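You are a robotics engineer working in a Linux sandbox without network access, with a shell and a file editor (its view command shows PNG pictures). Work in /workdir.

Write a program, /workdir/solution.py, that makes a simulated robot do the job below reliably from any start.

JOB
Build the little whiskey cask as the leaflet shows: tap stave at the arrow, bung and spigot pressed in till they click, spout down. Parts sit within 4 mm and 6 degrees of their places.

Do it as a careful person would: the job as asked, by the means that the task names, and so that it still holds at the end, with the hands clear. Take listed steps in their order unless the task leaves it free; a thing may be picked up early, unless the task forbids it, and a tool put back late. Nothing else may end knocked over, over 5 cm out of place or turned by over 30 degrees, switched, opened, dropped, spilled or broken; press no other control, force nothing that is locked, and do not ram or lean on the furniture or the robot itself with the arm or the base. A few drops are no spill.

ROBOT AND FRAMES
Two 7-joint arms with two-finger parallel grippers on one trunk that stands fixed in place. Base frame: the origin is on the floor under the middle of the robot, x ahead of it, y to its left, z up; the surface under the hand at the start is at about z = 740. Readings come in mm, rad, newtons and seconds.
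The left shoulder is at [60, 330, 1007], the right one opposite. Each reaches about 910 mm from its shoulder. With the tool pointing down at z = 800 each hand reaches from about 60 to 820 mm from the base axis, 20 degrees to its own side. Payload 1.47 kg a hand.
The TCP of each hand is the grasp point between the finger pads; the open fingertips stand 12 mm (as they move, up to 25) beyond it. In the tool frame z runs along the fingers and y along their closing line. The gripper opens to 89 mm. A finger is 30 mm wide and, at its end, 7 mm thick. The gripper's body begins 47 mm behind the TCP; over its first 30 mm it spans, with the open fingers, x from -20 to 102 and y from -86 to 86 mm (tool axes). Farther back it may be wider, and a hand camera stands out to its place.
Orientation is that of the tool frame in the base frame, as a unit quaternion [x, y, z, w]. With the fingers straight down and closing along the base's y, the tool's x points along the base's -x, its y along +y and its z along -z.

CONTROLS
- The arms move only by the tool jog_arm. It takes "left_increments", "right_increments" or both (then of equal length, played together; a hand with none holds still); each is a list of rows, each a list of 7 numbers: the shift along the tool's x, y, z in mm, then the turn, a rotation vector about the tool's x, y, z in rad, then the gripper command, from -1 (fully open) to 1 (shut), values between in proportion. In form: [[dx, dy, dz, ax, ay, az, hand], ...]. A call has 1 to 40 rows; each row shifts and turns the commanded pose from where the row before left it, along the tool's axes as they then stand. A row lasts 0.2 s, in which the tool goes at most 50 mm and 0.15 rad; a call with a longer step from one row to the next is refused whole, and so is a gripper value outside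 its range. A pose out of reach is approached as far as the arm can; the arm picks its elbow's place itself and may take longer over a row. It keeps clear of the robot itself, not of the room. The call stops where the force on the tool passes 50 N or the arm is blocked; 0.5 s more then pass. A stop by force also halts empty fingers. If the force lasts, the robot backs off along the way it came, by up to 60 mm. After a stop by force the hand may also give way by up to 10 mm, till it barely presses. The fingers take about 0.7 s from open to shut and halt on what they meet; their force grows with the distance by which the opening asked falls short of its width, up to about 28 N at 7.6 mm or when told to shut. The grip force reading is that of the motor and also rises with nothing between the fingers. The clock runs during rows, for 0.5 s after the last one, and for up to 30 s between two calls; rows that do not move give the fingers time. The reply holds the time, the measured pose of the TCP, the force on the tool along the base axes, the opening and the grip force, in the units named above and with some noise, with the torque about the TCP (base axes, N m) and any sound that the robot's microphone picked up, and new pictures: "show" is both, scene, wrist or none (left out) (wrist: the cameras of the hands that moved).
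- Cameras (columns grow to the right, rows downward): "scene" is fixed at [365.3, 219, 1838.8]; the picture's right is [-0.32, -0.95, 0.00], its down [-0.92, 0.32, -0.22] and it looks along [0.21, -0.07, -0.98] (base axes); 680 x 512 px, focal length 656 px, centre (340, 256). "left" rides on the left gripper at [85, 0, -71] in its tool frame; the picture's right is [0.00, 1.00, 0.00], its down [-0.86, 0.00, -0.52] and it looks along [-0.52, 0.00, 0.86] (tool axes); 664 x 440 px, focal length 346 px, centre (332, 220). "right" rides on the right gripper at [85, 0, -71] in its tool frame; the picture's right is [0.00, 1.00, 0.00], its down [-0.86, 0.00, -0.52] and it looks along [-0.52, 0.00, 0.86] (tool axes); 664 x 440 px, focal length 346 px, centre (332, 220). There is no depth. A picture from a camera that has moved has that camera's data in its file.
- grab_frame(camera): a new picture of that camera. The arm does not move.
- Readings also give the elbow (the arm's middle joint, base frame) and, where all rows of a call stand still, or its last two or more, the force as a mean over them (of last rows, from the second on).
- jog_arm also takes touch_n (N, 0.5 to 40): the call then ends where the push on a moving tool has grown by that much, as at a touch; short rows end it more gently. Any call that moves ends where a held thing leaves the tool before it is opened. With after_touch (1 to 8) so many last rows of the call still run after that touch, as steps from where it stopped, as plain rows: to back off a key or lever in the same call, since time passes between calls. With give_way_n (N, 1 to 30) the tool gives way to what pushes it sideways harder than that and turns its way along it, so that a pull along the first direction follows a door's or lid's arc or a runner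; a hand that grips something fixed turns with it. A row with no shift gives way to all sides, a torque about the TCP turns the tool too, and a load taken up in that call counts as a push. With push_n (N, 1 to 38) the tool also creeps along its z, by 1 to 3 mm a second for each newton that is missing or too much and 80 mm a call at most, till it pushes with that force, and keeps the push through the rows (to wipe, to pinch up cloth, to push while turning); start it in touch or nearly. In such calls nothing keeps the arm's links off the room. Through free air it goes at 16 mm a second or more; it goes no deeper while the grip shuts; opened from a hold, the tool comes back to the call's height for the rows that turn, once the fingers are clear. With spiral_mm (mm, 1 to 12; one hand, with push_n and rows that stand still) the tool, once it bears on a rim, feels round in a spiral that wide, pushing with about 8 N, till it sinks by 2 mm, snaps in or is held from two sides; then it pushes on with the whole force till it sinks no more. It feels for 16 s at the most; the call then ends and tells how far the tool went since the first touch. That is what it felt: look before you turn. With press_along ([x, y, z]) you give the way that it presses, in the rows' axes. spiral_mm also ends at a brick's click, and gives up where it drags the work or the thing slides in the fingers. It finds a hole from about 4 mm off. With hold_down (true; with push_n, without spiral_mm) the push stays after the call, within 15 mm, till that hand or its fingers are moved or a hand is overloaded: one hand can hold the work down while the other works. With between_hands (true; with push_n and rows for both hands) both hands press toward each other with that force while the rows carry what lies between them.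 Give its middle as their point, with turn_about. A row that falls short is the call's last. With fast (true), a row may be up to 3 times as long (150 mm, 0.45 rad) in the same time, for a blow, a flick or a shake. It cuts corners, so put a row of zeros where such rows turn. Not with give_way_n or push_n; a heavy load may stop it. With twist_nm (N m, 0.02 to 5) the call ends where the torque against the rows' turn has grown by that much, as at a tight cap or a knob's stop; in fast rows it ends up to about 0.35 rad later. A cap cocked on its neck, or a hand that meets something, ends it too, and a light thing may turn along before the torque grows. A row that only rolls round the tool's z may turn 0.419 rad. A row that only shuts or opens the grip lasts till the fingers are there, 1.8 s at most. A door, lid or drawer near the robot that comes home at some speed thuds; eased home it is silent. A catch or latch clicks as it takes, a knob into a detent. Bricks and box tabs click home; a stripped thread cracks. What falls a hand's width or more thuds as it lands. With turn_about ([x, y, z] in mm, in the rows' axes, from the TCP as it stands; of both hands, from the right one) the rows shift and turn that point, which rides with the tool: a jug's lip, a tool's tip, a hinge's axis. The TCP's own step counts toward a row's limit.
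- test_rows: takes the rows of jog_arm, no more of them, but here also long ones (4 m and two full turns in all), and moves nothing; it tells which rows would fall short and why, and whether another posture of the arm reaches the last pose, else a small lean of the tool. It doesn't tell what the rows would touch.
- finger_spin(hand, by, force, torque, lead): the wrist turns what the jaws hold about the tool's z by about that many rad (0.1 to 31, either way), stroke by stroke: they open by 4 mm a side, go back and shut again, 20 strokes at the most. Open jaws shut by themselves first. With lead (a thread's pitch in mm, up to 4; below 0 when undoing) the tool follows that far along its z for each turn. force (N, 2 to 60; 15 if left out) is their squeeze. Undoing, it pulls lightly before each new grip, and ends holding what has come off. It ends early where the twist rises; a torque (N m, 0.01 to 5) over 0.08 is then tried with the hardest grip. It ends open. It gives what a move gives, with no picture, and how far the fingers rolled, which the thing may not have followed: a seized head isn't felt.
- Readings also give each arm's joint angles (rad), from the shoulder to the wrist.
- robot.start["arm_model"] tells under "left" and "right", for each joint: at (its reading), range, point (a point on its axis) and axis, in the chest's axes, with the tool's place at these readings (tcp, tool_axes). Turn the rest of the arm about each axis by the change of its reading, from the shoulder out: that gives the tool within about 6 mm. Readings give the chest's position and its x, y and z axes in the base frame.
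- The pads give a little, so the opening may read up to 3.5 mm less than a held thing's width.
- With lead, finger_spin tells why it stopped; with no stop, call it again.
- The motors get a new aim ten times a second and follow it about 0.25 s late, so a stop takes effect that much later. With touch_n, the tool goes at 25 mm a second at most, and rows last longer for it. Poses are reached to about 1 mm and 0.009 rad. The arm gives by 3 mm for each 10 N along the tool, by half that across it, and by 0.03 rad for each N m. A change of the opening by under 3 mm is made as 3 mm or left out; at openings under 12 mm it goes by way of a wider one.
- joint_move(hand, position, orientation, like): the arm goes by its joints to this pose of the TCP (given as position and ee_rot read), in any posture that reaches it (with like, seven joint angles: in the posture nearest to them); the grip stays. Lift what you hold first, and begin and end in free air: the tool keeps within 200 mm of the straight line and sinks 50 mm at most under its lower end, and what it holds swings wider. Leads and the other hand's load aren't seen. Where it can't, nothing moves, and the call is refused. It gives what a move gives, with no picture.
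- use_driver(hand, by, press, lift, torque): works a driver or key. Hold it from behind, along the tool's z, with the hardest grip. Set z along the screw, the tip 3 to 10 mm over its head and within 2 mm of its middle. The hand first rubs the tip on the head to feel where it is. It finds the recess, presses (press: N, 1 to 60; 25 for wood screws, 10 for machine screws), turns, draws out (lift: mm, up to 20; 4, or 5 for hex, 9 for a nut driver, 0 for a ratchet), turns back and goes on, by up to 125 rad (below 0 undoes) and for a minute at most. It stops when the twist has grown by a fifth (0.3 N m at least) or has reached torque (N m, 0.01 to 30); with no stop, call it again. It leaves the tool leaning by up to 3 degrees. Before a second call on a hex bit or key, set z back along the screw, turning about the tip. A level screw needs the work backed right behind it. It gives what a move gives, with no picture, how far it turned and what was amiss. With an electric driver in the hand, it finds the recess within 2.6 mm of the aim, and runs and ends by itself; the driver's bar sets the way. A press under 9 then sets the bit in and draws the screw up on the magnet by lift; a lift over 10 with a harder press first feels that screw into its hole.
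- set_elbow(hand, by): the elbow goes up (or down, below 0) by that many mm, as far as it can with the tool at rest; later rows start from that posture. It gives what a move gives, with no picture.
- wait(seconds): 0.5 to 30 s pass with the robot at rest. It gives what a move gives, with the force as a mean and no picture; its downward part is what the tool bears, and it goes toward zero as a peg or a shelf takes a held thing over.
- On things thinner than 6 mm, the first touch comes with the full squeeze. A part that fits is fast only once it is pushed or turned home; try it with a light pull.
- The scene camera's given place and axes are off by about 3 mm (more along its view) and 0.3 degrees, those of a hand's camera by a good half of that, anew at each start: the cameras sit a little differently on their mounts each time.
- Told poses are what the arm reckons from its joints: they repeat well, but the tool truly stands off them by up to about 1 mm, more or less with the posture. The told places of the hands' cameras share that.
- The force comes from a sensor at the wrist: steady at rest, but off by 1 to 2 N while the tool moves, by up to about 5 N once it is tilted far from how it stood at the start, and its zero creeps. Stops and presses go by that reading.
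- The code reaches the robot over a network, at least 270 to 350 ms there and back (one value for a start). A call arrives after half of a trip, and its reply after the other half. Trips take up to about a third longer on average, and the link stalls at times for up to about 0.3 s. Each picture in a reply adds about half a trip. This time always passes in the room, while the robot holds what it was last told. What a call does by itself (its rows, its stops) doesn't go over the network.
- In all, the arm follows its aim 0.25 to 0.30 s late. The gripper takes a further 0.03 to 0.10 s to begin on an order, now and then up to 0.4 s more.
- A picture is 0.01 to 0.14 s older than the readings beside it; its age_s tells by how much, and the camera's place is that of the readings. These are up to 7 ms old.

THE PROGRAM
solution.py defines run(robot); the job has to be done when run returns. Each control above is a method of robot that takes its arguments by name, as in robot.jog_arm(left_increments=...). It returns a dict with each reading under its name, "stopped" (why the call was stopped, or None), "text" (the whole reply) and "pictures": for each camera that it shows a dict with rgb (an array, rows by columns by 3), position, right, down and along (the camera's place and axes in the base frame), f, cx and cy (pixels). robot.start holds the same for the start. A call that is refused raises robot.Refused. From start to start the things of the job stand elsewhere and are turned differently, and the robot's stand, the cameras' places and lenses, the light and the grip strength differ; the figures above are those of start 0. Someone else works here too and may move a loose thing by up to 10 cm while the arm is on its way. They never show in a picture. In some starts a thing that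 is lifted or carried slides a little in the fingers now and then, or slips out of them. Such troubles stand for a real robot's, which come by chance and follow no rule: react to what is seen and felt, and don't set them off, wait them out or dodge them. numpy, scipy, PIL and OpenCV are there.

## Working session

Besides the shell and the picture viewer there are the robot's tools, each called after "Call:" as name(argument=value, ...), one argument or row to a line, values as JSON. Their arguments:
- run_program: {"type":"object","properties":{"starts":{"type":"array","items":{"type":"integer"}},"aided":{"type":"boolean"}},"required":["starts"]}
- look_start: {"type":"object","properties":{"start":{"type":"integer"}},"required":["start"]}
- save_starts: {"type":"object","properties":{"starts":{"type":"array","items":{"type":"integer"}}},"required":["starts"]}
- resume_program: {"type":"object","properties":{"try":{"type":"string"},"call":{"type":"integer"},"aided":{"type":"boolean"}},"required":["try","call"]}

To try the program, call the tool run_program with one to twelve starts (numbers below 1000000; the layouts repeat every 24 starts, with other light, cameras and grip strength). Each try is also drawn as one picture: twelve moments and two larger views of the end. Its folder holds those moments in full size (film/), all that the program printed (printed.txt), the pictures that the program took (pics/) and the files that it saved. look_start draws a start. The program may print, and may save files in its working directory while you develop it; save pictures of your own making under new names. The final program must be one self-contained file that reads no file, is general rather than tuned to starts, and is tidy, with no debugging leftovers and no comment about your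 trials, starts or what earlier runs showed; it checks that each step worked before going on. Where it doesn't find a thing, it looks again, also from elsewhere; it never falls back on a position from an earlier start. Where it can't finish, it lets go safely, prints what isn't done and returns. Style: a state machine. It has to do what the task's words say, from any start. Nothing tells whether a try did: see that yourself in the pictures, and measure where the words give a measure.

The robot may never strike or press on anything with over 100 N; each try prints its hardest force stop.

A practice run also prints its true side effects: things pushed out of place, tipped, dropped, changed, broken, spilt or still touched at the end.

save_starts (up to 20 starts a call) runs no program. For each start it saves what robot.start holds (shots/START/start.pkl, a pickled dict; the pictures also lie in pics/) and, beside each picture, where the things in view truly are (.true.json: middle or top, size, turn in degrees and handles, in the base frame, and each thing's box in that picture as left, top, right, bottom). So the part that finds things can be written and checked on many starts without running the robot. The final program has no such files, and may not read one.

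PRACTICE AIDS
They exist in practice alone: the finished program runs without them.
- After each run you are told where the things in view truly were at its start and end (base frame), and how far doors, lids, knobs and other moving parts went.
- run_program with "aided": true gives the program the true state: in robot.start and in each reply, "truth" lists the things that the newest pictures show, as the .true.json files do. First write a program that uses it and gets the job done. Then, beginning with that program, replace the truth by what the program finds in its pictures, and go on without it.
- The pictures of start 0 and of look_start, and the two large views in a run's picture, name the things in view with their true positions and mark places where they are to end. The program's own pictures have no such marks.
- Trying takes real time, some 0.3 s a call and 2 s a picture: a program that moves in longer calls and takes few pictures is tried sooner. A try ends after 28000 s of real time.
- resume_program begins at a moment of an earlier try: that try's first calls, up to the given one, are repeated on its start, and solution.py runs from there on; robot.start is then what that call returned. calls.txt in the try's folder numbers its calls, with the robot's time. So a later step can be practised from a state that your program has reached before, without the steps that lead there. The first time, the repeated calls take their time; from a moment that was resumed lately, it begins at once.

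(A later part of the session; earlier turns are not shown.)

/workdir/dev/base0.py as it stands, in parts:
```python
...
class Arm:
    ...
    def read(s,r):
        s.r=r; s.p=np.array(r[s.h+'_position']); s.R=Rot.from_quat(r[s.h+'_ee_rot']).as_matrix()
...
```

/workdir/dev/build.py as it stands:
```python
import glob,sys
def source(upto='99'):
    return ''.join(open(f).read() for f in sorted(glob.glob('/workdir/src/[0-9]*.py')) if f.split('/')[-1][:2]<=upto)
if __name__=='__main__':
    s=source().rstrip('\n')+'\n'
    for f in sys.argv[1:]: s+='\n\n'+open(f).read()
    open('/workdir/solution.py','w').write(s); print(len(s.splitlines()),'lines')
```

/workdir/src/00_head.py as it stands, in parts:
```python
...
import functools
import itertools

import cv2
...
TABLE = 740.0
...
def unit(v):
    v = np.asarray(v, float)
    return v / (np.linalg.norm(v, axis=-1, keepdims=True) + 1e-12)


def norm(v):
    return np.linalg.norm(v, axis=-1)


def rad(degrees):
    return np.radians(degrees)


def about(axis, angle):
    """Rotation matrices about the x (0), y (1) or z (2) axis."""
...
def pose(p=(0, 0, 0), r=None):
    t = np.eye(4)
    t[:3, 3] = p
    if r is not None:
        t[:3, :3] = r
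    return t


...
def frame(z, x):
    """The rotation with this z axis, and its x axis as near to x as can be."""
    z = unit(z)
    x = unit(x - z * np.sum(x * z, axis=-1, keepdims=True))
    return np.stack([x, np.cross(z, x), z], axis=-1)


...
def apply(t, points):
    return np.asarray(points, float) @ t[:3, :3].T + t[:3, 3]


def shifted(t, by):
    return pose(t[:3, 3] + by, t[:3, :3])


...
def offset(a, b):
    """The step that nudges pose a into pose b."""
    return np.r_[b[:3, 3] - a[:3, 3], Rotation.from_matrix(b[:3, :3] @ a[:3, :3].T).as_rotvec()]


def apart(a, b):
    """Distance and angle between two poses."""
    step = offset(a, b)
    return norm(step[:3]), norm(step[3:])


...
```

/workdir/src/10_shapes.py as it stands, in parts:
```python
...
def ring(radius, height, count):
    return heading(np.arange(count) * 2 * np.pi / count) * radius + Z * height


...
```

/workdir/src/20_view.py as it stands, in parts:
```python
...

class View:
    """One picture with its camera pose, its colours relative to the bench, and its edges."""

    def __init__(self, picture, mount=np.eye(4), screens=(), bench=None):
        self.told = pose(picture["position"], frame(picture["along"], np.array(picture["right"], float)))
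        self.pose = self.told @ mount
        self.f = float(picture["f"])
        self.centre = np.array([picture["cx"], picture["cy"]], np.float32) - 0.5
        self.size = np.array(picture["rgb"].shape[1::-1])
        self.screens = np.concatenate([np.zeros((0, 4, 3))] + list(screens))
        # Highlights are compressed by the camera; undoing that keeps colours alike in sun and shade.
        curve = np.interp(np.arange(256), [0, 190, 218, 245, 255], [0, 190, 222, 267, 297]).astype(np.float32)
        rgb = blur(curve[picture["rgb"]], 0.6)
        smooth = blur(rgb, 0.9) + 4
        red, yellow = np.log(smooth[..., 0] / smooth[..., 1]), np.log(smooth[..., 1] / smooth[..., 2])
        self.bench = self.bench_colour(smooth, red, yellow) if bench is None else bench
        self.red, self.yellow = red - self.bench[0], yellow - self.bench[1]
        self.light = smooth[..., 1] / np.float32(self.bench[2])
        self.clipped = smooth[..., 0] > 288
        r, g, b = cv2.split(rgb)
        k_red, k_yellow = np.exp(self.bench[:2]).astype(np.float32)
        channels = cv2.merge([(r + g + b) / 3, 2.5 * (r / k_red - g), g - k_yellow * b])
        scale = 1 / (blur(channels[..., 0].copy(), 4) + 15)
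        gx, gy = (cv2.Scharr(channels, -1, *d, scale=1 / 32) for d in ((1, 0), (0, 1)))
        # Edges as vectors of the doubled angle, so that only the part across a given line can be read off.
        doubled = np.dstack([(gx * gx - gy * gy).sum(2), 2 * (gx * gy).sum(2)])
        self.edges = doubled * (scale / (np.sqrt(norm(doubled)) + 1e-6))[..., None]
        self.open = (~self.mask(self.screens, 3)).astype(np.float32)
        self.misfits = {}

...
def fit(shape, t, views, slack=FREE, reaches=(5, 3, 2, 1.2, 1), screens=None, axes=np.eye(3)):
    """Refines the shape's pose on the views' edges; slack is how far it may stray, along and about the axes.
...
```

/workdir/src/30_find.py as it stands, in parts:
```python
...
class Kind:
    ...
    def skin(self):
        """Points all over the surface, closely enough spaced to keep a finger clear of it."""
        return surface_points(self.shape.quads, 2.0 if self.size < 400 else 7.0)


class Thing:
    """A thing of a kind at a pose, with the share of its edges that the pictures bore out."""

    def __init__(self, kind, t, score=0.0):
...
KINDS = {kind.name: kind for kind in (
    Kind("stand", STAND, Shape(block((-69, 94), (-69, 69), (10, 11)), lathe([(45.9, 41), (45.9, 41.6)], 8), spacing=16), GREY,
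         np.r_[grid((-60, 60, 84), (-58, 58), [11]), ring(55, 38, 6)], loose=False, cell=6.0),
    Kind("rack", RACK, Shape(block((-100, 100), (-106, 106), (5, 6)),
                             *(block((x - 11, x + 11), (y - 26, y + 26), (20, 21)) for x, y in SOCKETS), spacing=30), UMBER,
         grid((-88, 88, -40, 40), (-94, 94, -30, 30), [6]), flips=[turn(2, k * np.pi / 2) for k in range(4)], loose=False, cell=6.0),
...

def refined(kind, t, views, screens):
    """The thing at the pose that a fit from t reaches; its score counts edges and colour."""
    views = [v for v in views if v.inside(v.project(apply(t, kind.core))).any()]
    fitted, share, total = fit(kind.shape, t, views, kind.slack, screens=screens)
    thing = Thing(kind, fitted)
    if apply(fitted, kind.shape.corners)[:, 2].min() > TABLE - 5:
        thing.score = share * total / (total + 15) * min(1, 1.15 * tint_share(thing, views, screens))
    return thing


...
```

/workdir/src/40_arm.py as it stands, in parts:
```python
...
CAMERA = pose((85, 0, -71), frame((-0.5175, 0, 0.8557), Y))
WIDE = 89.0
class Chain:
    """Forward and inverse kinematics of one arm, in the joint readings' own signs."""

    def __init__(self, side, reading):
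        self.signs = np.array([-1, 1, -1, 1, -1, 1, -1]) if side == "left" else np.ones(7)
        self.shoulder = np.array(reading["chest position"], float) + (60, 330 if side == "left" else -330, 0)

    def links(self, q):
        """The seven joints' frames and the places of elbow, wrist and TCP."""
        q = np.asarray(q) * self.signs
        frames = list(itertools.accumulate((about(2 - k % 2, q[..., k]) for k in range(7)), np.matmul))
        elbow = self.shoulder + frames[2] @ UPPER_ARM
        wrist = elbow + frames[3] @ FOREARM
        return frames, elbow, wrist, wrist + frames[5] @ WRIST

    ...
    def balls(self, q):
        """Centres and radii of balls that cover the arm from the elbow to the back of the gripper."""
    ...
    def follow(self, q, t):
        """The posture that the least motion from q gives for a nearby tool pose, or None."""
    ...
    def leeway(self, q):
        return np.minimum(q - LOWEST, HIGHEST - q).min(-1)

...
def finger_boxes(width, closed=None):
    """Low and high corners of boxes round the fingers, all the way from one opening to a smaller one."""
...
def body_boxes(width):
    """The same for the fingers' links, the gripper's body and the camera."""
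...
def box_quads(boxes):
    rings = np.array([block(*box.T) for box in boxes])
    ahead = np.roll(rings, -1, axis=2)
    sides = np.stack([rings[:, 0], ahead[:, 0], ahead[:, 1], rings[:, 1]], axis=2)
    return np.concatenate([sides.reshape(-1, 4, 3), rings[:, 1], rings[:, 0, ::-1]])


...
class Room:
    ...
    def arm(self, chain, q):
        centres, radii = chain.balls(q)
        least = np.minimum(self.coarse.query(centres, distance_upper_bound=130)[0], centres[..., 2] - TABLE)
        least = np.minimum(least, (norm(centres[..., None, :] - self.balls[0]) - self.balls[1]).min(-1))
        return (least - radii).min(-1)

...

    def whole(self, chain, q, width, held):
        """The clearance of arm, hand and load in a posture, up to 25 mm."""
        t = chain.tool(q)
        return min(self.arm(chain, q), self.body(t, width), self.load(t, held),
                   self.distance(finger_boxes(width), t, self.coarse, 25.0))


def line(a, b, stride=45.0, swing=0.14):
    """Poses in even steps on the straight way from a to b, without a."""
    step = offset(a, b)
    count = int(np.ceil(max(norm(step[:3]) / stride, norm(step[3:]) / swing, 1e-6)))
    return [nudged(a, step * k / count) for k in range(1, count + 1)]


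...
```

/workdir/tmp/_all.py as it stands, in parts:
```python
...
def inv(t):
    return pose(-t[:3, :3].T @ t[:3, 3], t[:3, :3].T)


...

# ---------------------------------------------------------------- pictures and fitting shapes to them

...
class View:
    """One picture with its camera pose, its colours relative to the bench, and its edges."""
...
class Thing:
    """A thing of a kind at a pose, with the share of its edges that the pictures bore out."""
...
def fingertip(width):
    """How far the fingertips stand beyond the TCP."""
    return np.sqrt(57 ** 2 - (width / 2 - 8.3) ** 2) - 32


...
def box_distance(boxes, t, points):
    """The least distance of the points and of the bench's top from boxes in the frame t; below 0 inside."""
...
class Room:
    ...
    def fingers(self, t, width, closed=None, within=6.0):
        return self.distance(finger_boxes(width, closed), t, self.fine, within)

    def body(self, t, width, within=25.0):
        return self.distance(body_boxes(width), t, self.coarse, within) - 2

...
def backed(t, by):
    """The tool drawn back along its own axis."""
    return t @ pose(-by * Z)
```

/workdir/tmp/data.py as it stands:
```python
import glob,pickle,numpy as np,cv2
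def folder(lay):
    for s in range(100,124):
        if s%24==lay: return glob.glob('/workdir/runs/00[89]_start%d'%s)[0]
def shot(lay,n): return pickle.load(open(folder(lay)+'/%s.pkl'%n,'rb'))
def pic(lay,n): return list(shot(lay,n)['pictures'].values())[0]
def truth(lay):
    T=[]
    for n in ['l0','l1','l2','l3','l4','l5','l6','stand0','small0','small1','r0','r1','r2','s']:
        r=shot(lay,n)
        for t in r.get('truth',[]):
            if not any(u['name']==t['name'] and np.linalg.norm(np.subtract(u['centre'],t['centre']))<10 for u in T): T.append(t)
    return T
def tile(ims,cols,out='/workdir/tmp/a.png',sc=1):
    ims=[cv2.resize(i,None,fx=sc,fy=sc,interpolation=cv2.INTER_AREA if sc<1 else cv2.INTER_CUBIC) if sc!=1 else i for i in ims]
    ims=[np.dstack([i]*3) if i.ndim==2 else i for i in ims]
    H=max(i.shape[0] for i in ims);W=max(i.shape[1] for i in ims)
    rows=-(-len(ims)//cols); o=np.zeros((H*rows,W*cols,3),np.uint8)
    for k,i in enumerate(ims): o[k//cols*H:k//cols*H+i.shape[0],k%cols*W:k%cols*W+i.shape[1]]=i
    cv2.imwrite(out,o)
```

```bash
cd /workdir; cat > src/50_move.py <<'EOF'
# ---------------------------------------------------------------- moving an arm

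class Trouble(Exception):
    """A step didn't work out; the job goes on by looking again."""


class Arm:
    """One arm: its readings, its camera, what it holds, and its moves."""

    def __init__(self, robot, side, reading):
        self.robot, self.side, self.reading = robot, side, reading
        self.chain = Chain(side, reading)
        self.mount = np.eye(4)
        self.opening = WIDE
        self.held = None  # a Thing with its pose in the tool's frame
        self.other = None

    @property
    def tool(self):
        return pose(self.reading[self.side + "_position"], Rotation.from_quat(self.reading[self.side + "_ee_rot"]).as_matrix())

    @property
    def q(self):
        return np.array(self.reading[self.side + "_joint angles"], float)

    @property
    def width(self):
        return float(np.clip(self.reading[self.side + "_width"], 0, WIDE))

    @property
    def force(self):
        return np.array(self.reading[self.side + "_force"], float)

    @property
    def load(self):
        """What it holds, in the base frame."""
        return Thing(self.held.kind, self.tool @ self.held.pose, self.held.score)

    def boxes(self):
        return np.concatenate([finger_boxes(self.width), body_boxes(self.width)])

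    def call(self, control, **arguments):
        try:
            reply = getattr(self.robot, control)(**arguments)
        except self.robot.Refused as refusal:
            raise Trouble(f"{control} was refused: {refusal}")
        self.reading.update(reply)
        return reply

    def snap(self):
        """A new view from the hand's camera, with both hands and the other arm screened off."""
        picture = self.robot.grab_frame(camera=self.side)["pictures"][self.side]
        centres, radii = self.other.chain.balls(self.other.q)
        cubes = centres[:, None] + 0.8 * radii[:, None, None] * np.array([[-1], [1]])
        return View(picture, self.mount, [apply(self.tool, box_quads(self.boxes()[:11])), box_quads(cubes),
                                          apply(self.other.tool, box_quads(self.other.boxes()))])

    def jog(self, poses, **options):
        """Plays the poses as rows; gives the reason of a stop, or None."""
        grip = float(np.clip(1 - 2 * self.opening / WIDE, -1, 1))
        rows = []
        for a, b in zip([self.tool] + poses, poses):
            step = inv(a) @ b
            rows.append([*map(float, step[:3, 3]), *map(float, Rotation.from_matrix(step[:3, :3]).as_rotvec()), grip])
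        for first in range(0, len(rows), 40):
            stopped = self.call("jog_arm", **{self.side + "_increments": rows[first:first + 40]}, **options)["stopped"]
            if stopped:
                return stopped
        return None

    def move(self, goal, stride=40.0, exact=False):
        """Straight to the goal through free air."""
        stopped = self.jog(line(self.tool, goal, stride))
        for _ in range(2 * exact):
            if not stopped and 0.6 < np.dot(apart(self.tool, goal), (1, 100)) < 15:
                stopped = self.jog([goal])
        if stopped or np.dot(apart(self.tool, goal), (1, 100)) > 15:
            raise Trouble(f"the {self.side} hand didn't get there: {stopped or 'out of reach'}")

    def feel(self, goal, touch=5.0, stride=3.0):
        """Slowly toward the goal till something pushes back; gives how much of the way is left."""
        start = self.tool
        self.jog(line(start, goal, stride, 0.03), touch_n=touch)
        return float((goal - self.tool)[:3, 3] @ unit((goal - start)[:3, 3]))

    def grip(self, opening):
        self.opening = float(np.clip(opening, 0, WIDE))
        self.jog([self.tool])

    def glides(self, room, goal):
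        """The posture in which a straight move to the goal ends, if that move is clear."""
        q, path = self.q, [self.q]
        for t in line(self.tool, goal, 20, 0.1):
            q = self.chain.follow(q, t)
            if q is None or np.abs(q - path[-1]).max() > 0.25:
                return None
            path.append(q)
        return q if self.clear(room, path) else None

    def clear(self, room, path):
        """Whether a row of postures keeps its distance, which may be small only near its ends."""
        width = max(self.width, self.opening)
        first, last = (room.whole(self.chain, q, width, self.held) for q in (path[0], path[-1]))
        return all(room.whole(self.chain, path[k], width, self.held) > min(18, first - 1 + 3 * k, last - 1 + 3 * (len(path) - 1 - k))
                   for k in sorted(range(len(path)), key=lambda k: (k % 4, abs(2 * k - len(path)))))

    def sweep(self, a, b):
        """Postures on the joints' straight way from a to b."""
        count = int(np.abs(b - a) @ (700, 700, 450, 550, 300, 380, 130) / 45) + 3
        return np.linspace(a, b, count)

    def raised(self, q, by):
        t = self.chain.tool(q)
        inward = unit((self.chain.shoulder - t[:3, 3]) * (1, 1, 0)) * 0.4 * by * (q[3] < 1.3)
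        for step in line(t, shifted(t, by * Z + inward), 25):
            q = self.chain.follow(q, step) if q is not None else None
        return q

    def route(self, room, goal):
        """Postures to pass through on a clear way to the goal posture."""
        start, random = self.q, np.random.default_rng(0)
        ends = [[q for q in (end, self.raised(end, 70), self.raised(end, 150)) if q is not None] for end in (start, goal)]
        middle = (ends[0][-1] + ends[1][-1]) / 2
        vias = [middle * (1, 1, 0.5, 1, 0.5, 1, 1) - (0, lift, 0, 0, 0, 0, 0) + random.normal(size=7) * spread
                for lift, spread in [(0.25, 0), (0.5, 0), (0.8, 0)] + [(0.4, 0.35)] * 20]
        vias = [q for q in vias if self.chain.leeway(q) > 0.2]
        known = {}

        def passable(a, b):
            key = a.tobytes() + b.tobytes()
            if key not in known:
                known[key] = a is b or self.clear(room, self.sweep(a, b))
            return known[key]

        for via in [None] + vias:
            if via is not None and room.whole(self.chain, via, self.opening, self.held) < 20:
                continue
            for a, b in itertools.product(*ends):
                way = [start, a] + ([] if via is None else [via]) + [b, goal]
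                if all(passable(*leg) for leg in zip(way, way[1:])):
                    return [q for before, q in zip(way, way[1:]) if q is not before]
        raise Trouble(f"no clear way for the {self.side} arm")

    def swing(self, goal):
        """By the joints to a posture, in halves where the tool would stray far from the straight line."""
        path = self.chain.links(np.linspace(self.q, goal, 13))[3]
        if norm(path - np.linspace(path[0], path[-1], 13)).max() > 150 or path[:, 2].min() < path[[0, -1], 2].min() - 35:
            self.swing((self.q + goal) / 2)
        t = self.chain.tool(goal)
        reply = self.call("joint_move", hand=self.side, position=t[:3, 3].tolist(),
                          orientation=Rotation.from_matrix(t[:3, :3]).as_quat().tolist(), like=goal.tolist())
        if reply["stopped"]:
            raise Trouble(f"the {self.side} arm was stopped: {reply['stopped']}")

    def travel(self, room, goal):
        """To a posture, or one much like it, clear of the room."""
        t = self.chain.tool(goal)
        glide = self.glides(room, t) if apart(self.tool, t)[1] < 1.2 else None
        if glide is not None and np.abs(glide - goal).max() < 0.45:
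            self.move(t)
            if np.abs(self.q - goal).max() < 0.7:
                return
        for q in self.route(room, goal):
            self.swing(q)

    def posture(self, room, t, onward=(), near=0.15):
        """The handiest clear posture for a tool pose from which the onward poses can be reached, and its cost."""
        postures, costs = self.chain.postures(t)
        if not len(postures):
            return None, np.inf
        costs = costs + near * np.abs(postures - self.q).max(1)
        k = np.argsort(costs)[:60]
        gaps = room.arm(self.chain, postures[k])
        costs = costs[k] + np.clip(30 - gaps, 0, None) / 15 + 1e3 * (gaps < 8)
        for j in np.argsort(costs)[:9:4]:
            q = postures[k[j]] if costs[j] < 1e3 else None
            for a, b in zip([t, *onward], onward):
                for step in line(a, b, 30):
                    q = self.chain.follow(q, step) if q is not None else None
                if q is not None and room.arm(self.chain, q) < 8:
                    q = None
            if q is not None:
                return postures[k[j]], costs[j]
        return None, np.inf

    def viewpoint(self, room, target, eyes):
        """The handiest clear posture that has the camera look at the target from one of the eyes (place, cost)."""
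        best, least = None, np.inf
        for eye, extra in sorted(eyes, key=lambda option: option[1]):
            if extra < least and room.sight(eye, target):
                for roll in np.arange(12) * np.pi / 6:
                    t = pose(eye, frame(target - eye, np.cross(Z, target - eye) + 1e-3 * Y) @ about(2, roll)) @ inv(CAMERA)
                    q, cost = self.posture(room, t, near=0.5)
                    if cost + extra < least and room.whole(self.chain, q, self.opening, self.held) > 15:
                        best, least = q, cost + extra
        return best


EOF
python3 - <<'EOF'
s=open('/workdir/src/40_arm.py').read()
s=s.replace('''    def whole(self''','''    def sight(self, eye, target):
        """Whether nothing stands in the line of sight, short of the target itself."""
        ray = target + unit(eye - target) * np.arange(35, norm(eye - target), 6)[:, None]
        return (self.coarse.query(ray, distance_upper_bound=8)[0].min() > 7
                and (norm(ray[:, None] - self.balls[0]) > self.balls[1]).all())

    def whole(self''')
open('/workdir/src/40_arm.py','w').write(s)
import pickle
r=pickle.load(open('/workdir/runs/008_start100/l2.pkl','rb'));print(r['readings']['left_ee_rot'],r['readings']['left_position'],r['readings']['left_joint angles'],{k:v for k,v in r['pictures']['left'].items() if k!='rgb'}); print(r['readings']['text'][:900])
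EOF
```

```text
[0.969, 0.06, 0.237, 0.041] [768.2, 455.1, 979.1] [0.182, 0.607, -0.534, 1.408, 0.632, 0.801, -0.436] {'position': array([ 811.3,  469.6, 1079.1]), 'right': array([ 0.0931, -0.9899,  0.1062]), 'down': array([-0.9941, -0.0863,  0.0662]), 'along': array([-0.0564, -0.1117, -0.9921]), 'f': 345.6, 'cx': 332.0, 'cy': 220.0, 'age_s': 0.028}
t: 12.6
left_position: [768.2, 455.1, 979.1]
left_ee_rot: [0.969, 0.06, 0.237, 0.041]
left_force: [0.7, 0.7, -0.8]
left_torque: [-0.08, 0.02, -0.06]
left_width: 88.7
left_grasp_force: 0.1
left_joint angles: [0.182, 0.607, -0.534, 1.408, 0.632, 0.801, -0.436]
left_elbow: [266.0, 319.1, 1221.9]
right_position: [449.8, -253.8, 973.6]
right_ee_rot: [0.953, 0.028, 0.298, -0.05]
right_force: [0.1, -0.3, -0.1]
right_torque: [0.03, 0.0, 0.03]
right_width: 88.7
right_grasp_force: 0.1
right_joint angles: [0.201, -0.618, -0.009, 2.836, -0.01, 0.309, 0.141]
right_elbow: [-63.8, -356.0, 1276.1]
left joints allow a turn about the tool's z of: [3.316, -3.665]
chest position: [0.0, -0.0, 1007.0]
chest axes: [[1.0, -0.0001, 0.0001], [0.0001, 1.0, 0.0], [-0.0001, 0.0, 1.0]]
```

```bash
cd /workdir/tmp; python3 - <<'EOF'
from lib import *
D=[]
for lay in range(0,24,2):
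  for n in ('l0','l1','l2','l3','l4','stand0','r0','r1'):
    s=shot(lay,n);h='left' if n[0]!='r' else 'right';r=s['readings'];c=s['pictures'][h]
    t=pose(r[h+'_position'],Rotation.from_quat(r[h+'_ee_rot']).as_matrix());told=pose(c['position'],frame(c['along'],np.array(c['right'])))
    D.append(offset(CAMERA,inv(t)@told)*[1,1,1,1e3,1e3,1e3])
D=np.array(D);print(D.mean(0),D.std(0),np.abs(D).max(0))
EOF
```

```text
[-0.35  0.12  0.66  0.03  0.35 -0.38] [0.68 0.79 0.53 1.48 1.47 1.49] [2.47 3.81 2.05 3.68 5.12 5.9 ]
```

```bash
cd /workdir/tmp; python3 - <<'EOF'
from lib import *
for lay in (0,5,9):
  for n in ('l0','l1','l2','l3','l4','stand0','stand1','small0'):
    s=shot(lay,n);h='left';r=s['readings'];c=s['pictures'][h]
    t=pose(r[h+'_position'],Rotation.from_quat(r[h+'_ee_rot']).as_matrix());told=pose(c['position'],frame(c['along'],np.array(c['right'])))
    print(lay,n,offset(CAMERA,inv(t)@told)*[1,1,1,1e3,1e3,1e3],c['age_s'])
D=[]
for s in range(20):
    r=pickle.load(open('/workdir/shots/%d/start.pkl'%s,'rb'))
    for h in('left','right'):
        c=r['pictures'][h];t=pose(r[h+'_position'],Rotation.from_quat(r[h+'_ee_rot']).as_matrix());told=pose(c['position'],frame(c['along'],np.array(c['right'])))
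        D.append(offset(CAMERA,inv(t)@told)*[1,1,1,1e3,1e3,1e3])
D=np.array(D);print(D.mean(0),D.std(0))
EOF
```

```text
0 l0 [-0.12  0.26  0.79  0.92 -0.13 -3.06] 0.049
0 l1 [-0.34  0.59  0.41 -1.12  2.84 -2.05] 0.044
0 l2 [ 0.1   0.77  0.67 -0.32 -0.04 -0.89] 0.029
0 l3 [ 0.71 -0.25  1.25  0.64  0.17 -2.85] 0.031
0 l4 [ 0.55  0.57  0.75  0.24 -0.54 -1.48] 0.053
0 stand0 [ 0.15  0.56  1.27  1.47 -2.4  -1.78] 0.04
0 stand1 [ 0.2   1.13 -0.1  -2.54  3.62 -1.84] 0.052
0 small0 [-0.62  2.46  1.16 -1.45  2.85  0.11] 0.05
5 l0 [ 0.14 -1.39  0.59 -0.26  0.72 -3.24] 0.055
5 l1 [-0.06 -0.54  0.59 -0.79  2.46 -2.33] 0.028
5 l2 [-0.19 -0.47  0.79 -0.3   3.51  0.55] 0.028
5 l3 [ 0.06 -1.02  1.49 -0.23 -0.63 -0.37] 0.046
5 l4 [-0.54 -0.62  0.88  0.49  1.12 -0.26] 0.054
5 stand0 [-0.29 -1.07  0.19  2.54  1.59  0.29] 0.036
5 stand1 [-0.47 -1.45  0.99  0.27  3.24 -0.85] 0.037
5 small0 [-1.4  -1.78  1.24  1.17  0.91  0.18] 0.043
9 l0 [-0.57  1.05  0.47 -1.31 -0.07  1.83] 0.039
9 l1 [-0.79  0.64  0.43 -1.01  0.74 -0.29] 0.021
9 l2 [-0.58  1.11  0.13 -0.76  2.28 -0.87] 0.043
9 l3 [-0.34  1.04  0.67 -0.66  0.81  0.66] 0.033
9 l4 [-0.11  0.77  0.22 -0.59 -0.1  -1.15] 0.022
9 stand0 [-0.25  0.35  1.07 -1.86 -0.37 -1.21] 0.032
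9 stand1 [-0.33  1.13 -0.12 -2.22  3.82  0.45] 0.04
9 small0 [-0.53  0.39  0.59 -0.16  2.83 -0.31] 0.044
[ 0.13  0.13  0.79  0.02  0.62 -0.15] [0.6  0.58 0.14 1.1  1.05 0.93]
```

```bash
cd /workdir; python3 - <<'EOF'
s=open('src/50_move.py').read()
s=s.replace('''        self.mount = np.eye(4)
        self.opening''','''        self.camera = inv(self.tool) @ camera_pose(reading["pictures"][side])
        self.mount = np.eye(4)
        self.opening''')
s=s.replace('''        centres, radii = self.other.chain.balls(self.other.q)
''','''        tool = camera_pose(picture) @ inv(self.camera)
        self.reading[self.side + "_position"] = tool[:3, 3]
        self.reading[self.side + "_ee_rot"] = Rotation.from_matrix(tool[:3, :3]).as_quat()
        centres, radii = self.other.chain.balls(self.other.q)
''')
s=s.replace('''        self.reading.update(reply)
''','''        self.reading.update({name: value for name, value in reply.items() if name != "pictures"})
''')
open('src/50_move.py','w').write(s)
s=open('src/20_view.py').read()
s=s.replace('''class View:''','''def camera_pose(picture):
    return pose(picture["position"], frame(picture["along"], np.array(picture["right"], float)))


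class View:''').replace('''self.told = pose(picture["position"], frame(picture["along"], np.array(picture["right"], float)))''','self.told = camera_pose(picture)')
open('src/20_view.py','w').write(s)
s=open('src/30_find.py').read()
s=s.replace('''def refined(kind, t, views, screens):''','''def refined(kind, t, views, screens, slack=None, axes=np.eye(3)):''').replace("fit(kind.shape, t, views, kind.slack, screens=screens)","fit(kind.shape, t, views, slack or kind.slack, screens=screens, axes=axes)")
s=s.replace('''    @property
    def tilt(self):''','''    @property
    def skin(self):
        return apply(self.pose, self.kind.skin)

    @property
    def tilt(self):''')
open('src/30_find.py','w').write(s)
EOF
cat > src/60_grasp.py <<'EOF'
# ---------------------------------------------------------------- choosing grasps

TIP_GAP = 1.2


class Grasp:
    """A way to hold a thing: the tool's pose in the thing's frame, the width it closes to, and what speaks against it."""

    def __init__(self, t, width, cost=0.0, style=""):
        self.pose, self.width, self.cost, self.style = t, width, cost, style
        self.opening = self.posture = self.above = self.lift = self.after = None


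def pinch(point, across, way, width, cost=0.0, style=""):
    """The two grasps that close along across and reach along way with their fingertips to the point."""
    for sign in (1, -1):
        t = pose(point, frame(way, np.cross(sign * np.asarray(across, float), way)))
        yield Grasp(backed(t, fingertip(width)), width, cost, style)


def bite(kind, grasp):
    """The grasp centred on what lies between its pads, with the poorness of that hold added to its cost; or None."""
    points, tip = apply(inv(grasp.pose), kind.skin), fingertip(grasp.width)
    points = points[(np.abs(points[:, 0]) < 15) & (np.abs(points[:, 1]) < grasp.width / 2 + 7)
                    & (points[:, 2] < tip - 1) & (points[:, 2] > tip - 39)]
    if len(points) < 10:
        return None
    low, high = points[:, 1].min(), points[:, 1].max()
    patches = [points[np.abs(points[:, 1] - side) < 0.4][:, ::2] for side in (low, high)]
    spread = min(norm(np.ptp(patch, axis=0)) for patch in patches)
    depth = min(tip - patch[:, 1].min() for patch in patches)
    askew = norm(np.maximum(0, np.maximum(patches[0].min(0) - patches[1].max(0), patches[1].min(0) - patches[0].max(0))))
    if depth < 2.8 or askew > 2 or not -7 < high - low - grasp.width < 3:
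        return None
    cost = grasp.cost + 6 / (spread + 2) + 0.2 * max(0, 7 - depth)
    return Grasp(grasp.pose @ pose(Y * (low + high) / 2), high - low, cost, grasp.style)


def fitted_in(thing, grasp, room):
    """The grasp drawn back as far as the fingers need, with the widest opening that has room; or None."""
    best = None
    for play in (16, 9, 5):
        g, opening = grasp.pose, min(WIDE, grasp.width + play)
        for _ in range(5):
            gap = room.fingers(thing.pose @ g, opening, grasp.width - 2)
            if gap > TIP_GAP - 0.1:
                break
            g = backed(g, max(TIP_GAP - gap, 1.5 * (gap < 0.5)))
        held = bite(thing.kind, Grasp(g, grasp.width, grasp.cost, grasp.style))
        if held is None:
            continue
        tool, held.opening = thing.pose @ held.pose, min(WIDE, held.width + play)
        beside = min(room.fingers(backed(tool, by), held.opening) for by in (3, 20, 45))
        if room.fingers(tool, held.opening, held.width - 2) > 0.6 and beside > 0.8:
            held.cost += 2.5 / min(beside, 3.5) + 4 / play
            if best is None or held.cost < best.cost:
                best = held
            if beside > 3:
                break
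    return best


def way_out(thing, room, tool):
    """The direction in which the thing lifts free of its neighbours, or None."""
    low, high = thing.kind.box + (2.0 if thing.kind.size < 100 else 4.0) * np.array([[1], [-1]])
    if "stave" in thing.kind.name:
        high[1] = 0.5
    near = apply(inv(thing.pose), room.fine.data[room.fine.query_ball_point(thing.middle, thing.kind.size / 2 + 40)])
    near = near[~((near > low) & (near < high)).all(1)]
    ways = [Z, -tool[:3, 2], thing.pose[:3, 2] * np.sign(thing.pose[2, 2])]
    for way in ways[::-1] if thing.tilt < 0.3 else ways:
        swept = near - np.arange(3, 40, 3)[:, None, None] * (way @ thing.pose[:3, :3])
        if way[2] > 0.4 and ((swept > low) & (swept < high)).all(2).any(0).sum() < 3:
            return way
    return None


def best_grasp(arm, thing, grasps, room, finish, ceiling=np.inf):
    """The cheapest grasp that the arm can take and finish the step with; finish gives (cost, what to do after)."""
    tools = [thing.pose @ grasp.pose for grasp in grasps]
    queue = [(grasp.cost + 1.2, k, 0, grasp) for k, (grasp, tool) in enumerate(zip(grasps, tools)) if tool[2, 2] < -0.25]
    heapq.heapify(queue)
    while queue and queue[0][0] < ceiling:
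        _, k, stage, grasp = heapq.heappop(queue)
        if stage == 0:
            reachable = len(arm.chain.postures(backed(tools[k], 3))[0]) and room.body(backed(tools[k], 12), grasp.width + 5) > 0
            grasp = fitted_in(thing, grasp, room) if reachable else None
            if grasp is None:
                continue
        elif stage == 1:
            tool = thing.pose @ grasp.pose
            gap = min(room.body(backed(tool, by), grasp.opening) for by in (0, 35, 70))
            own = box_distance(body_boxes(grasp.width), pose(2 * TABLE * Z), apply(pose(2 * TABLE * Z) @ inv(grasp.pose), thing.kind.skin[::5]))
            way = way_out(thing, room, tool) if gap > 1.5 and own > 2 else None
            if way is None:
                continue
            grasp.above = backed(tool, 75)
            grasp.lift = [shifted(tool, 25 * way)]
            inward = unit((arm.chain.shoulder - tool[:3, 3]) * (1, 1, 0)) * (norm(arm.chain.shoulder - tool[:3, 3]) > 720)
            for rise in (50, 90, 130):
                grasp.lift[1:] = [shifted(grasp.lift[0], rise * (Z + 0.3 * inward))]
                if room.load(grasp.lift[1], Thing(thing.kind, inv(grasp.pose))) > 20:
                    break
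            gap = min(gap, *(room.body(t, grasp.width) for t in line(tool, grasp.lift[1], 35)))
            grasp.posture, cost = arm.posture(room, grasp.above, [tool] + grasp.lift)
            if gap < 1.5 or grasp.posture is None:
                continue
            grasp.cost += cost + 4 / min(gap, 12) - 0.33
        elif stage == 2:
            cost, grasp.after = finish(grasp)
            grasp.cost += cost
        else:
            return grasp
        heapq.heappush(queue, (grasp.cost, k, stage + 1, grasp))
    return None


def propped_by(thing, others):
    """Whether the thing would stay as it is with only the bench and these others to rest on."""
    skin = thing.skin[::2]
    touching = skin[:, 2] < TABLE + 2.5
    for other in others:
        if norm(other.middle - thing.middle) < (other.kind.size + thing.kind.size) / 2:
            touching |= other.kind.tree.query(apply(inv(other.pose), skin), distance_upper_bound=2.8)[0] < 2.8
    toward = (skin[touching] - thing.middle)[:, :2] @ ring(1, 0, 12)[:, :2].T
    return touching.any() and toward.max(0).min() > -1.5


def stave_grasps(offset=None):
    """Grasps by the edges, to stand a stave up; with an offset across it, grasps by the faces of its top, to set it in."""
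    if offset is not None:
        return [g for depth in (27, 21) for g in pinch((offset, -2.7, 62.5 - depth), Y, -Z, 11.6, (27 - depth) / 8, "top")]
    grasps = []
    for lean in rad([90, 75, 60, 45, 30, 10]):
        for face, height in itertools.product((1, -1), (-28, -12, -4, 4, 14, 25, 36, 46)):
            way = face * np.sin(lean) * Y - np.cos(lean) * Z
            cost = 1.5 + abs(height) / 80 + 0.8 * np.sin(lean) ** 4
            grasps += pinch((0, 2, height) + way * (12 / max(np.sin(lean), 0.5)), X, way, 44.0 - height / 14, cost, "edges")
    for lean in rad([-80, -50, -25, 0, 25, 50, 80]):
        for height in (46, 16, -3):
            way = np.sin(lean) * X - np.cos(lean) * Z
            grasps += pinch((0, -2, height) + way * 10, Y, way, 15.0 - height / 14, 1.8, "faces")
    return grasps


EOF
python3 - <<'EOF'
s=open('/workdir/src/00_head.py').read().replace('import itertools\n','import heapq\nimport itertools\n');open('/workdir/src/00_head.py','w').write(s)
s=open('/workdir/src/30_find.py').read()
s=s.replace('''2.0 if self.size < 400 else 7.0)
''','''2.0 if self.size < 400 else 7.0)

    @functools.cached_property
    def tree(self):
        return cKDTree(self.skin)
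''')
open('/workdir/src/30_find.py','w').write(s)
EOF
cd tmp; python3 -c "
from lib import *
for k in KINDS.values(): t=time.time();print(k.name,len(k.skin),round(k.size),len(k.shape.points),len(k.shape.quads),round(time.time()-t,2))"
```

```text
stand 42512 218 1196 276 0.02
rack 61170 292 944 172 0.02
holder 9741 118 516 136 0.01
leaflet 2824 516 292 12 0.0
oak stave 4181 134 445 77 0.0
tap stave 4715 134 541 157 0.01
iron hoop 3600 171 320 160 0.01
copper hoop 3600 163 320 160 0.01
brass hoop 3584 156 320 160 0.01
head 9378 150 864 320 0.02
bung 1074 44 320 112 0.01
spigot 1751 65 1066 396 0.02
```

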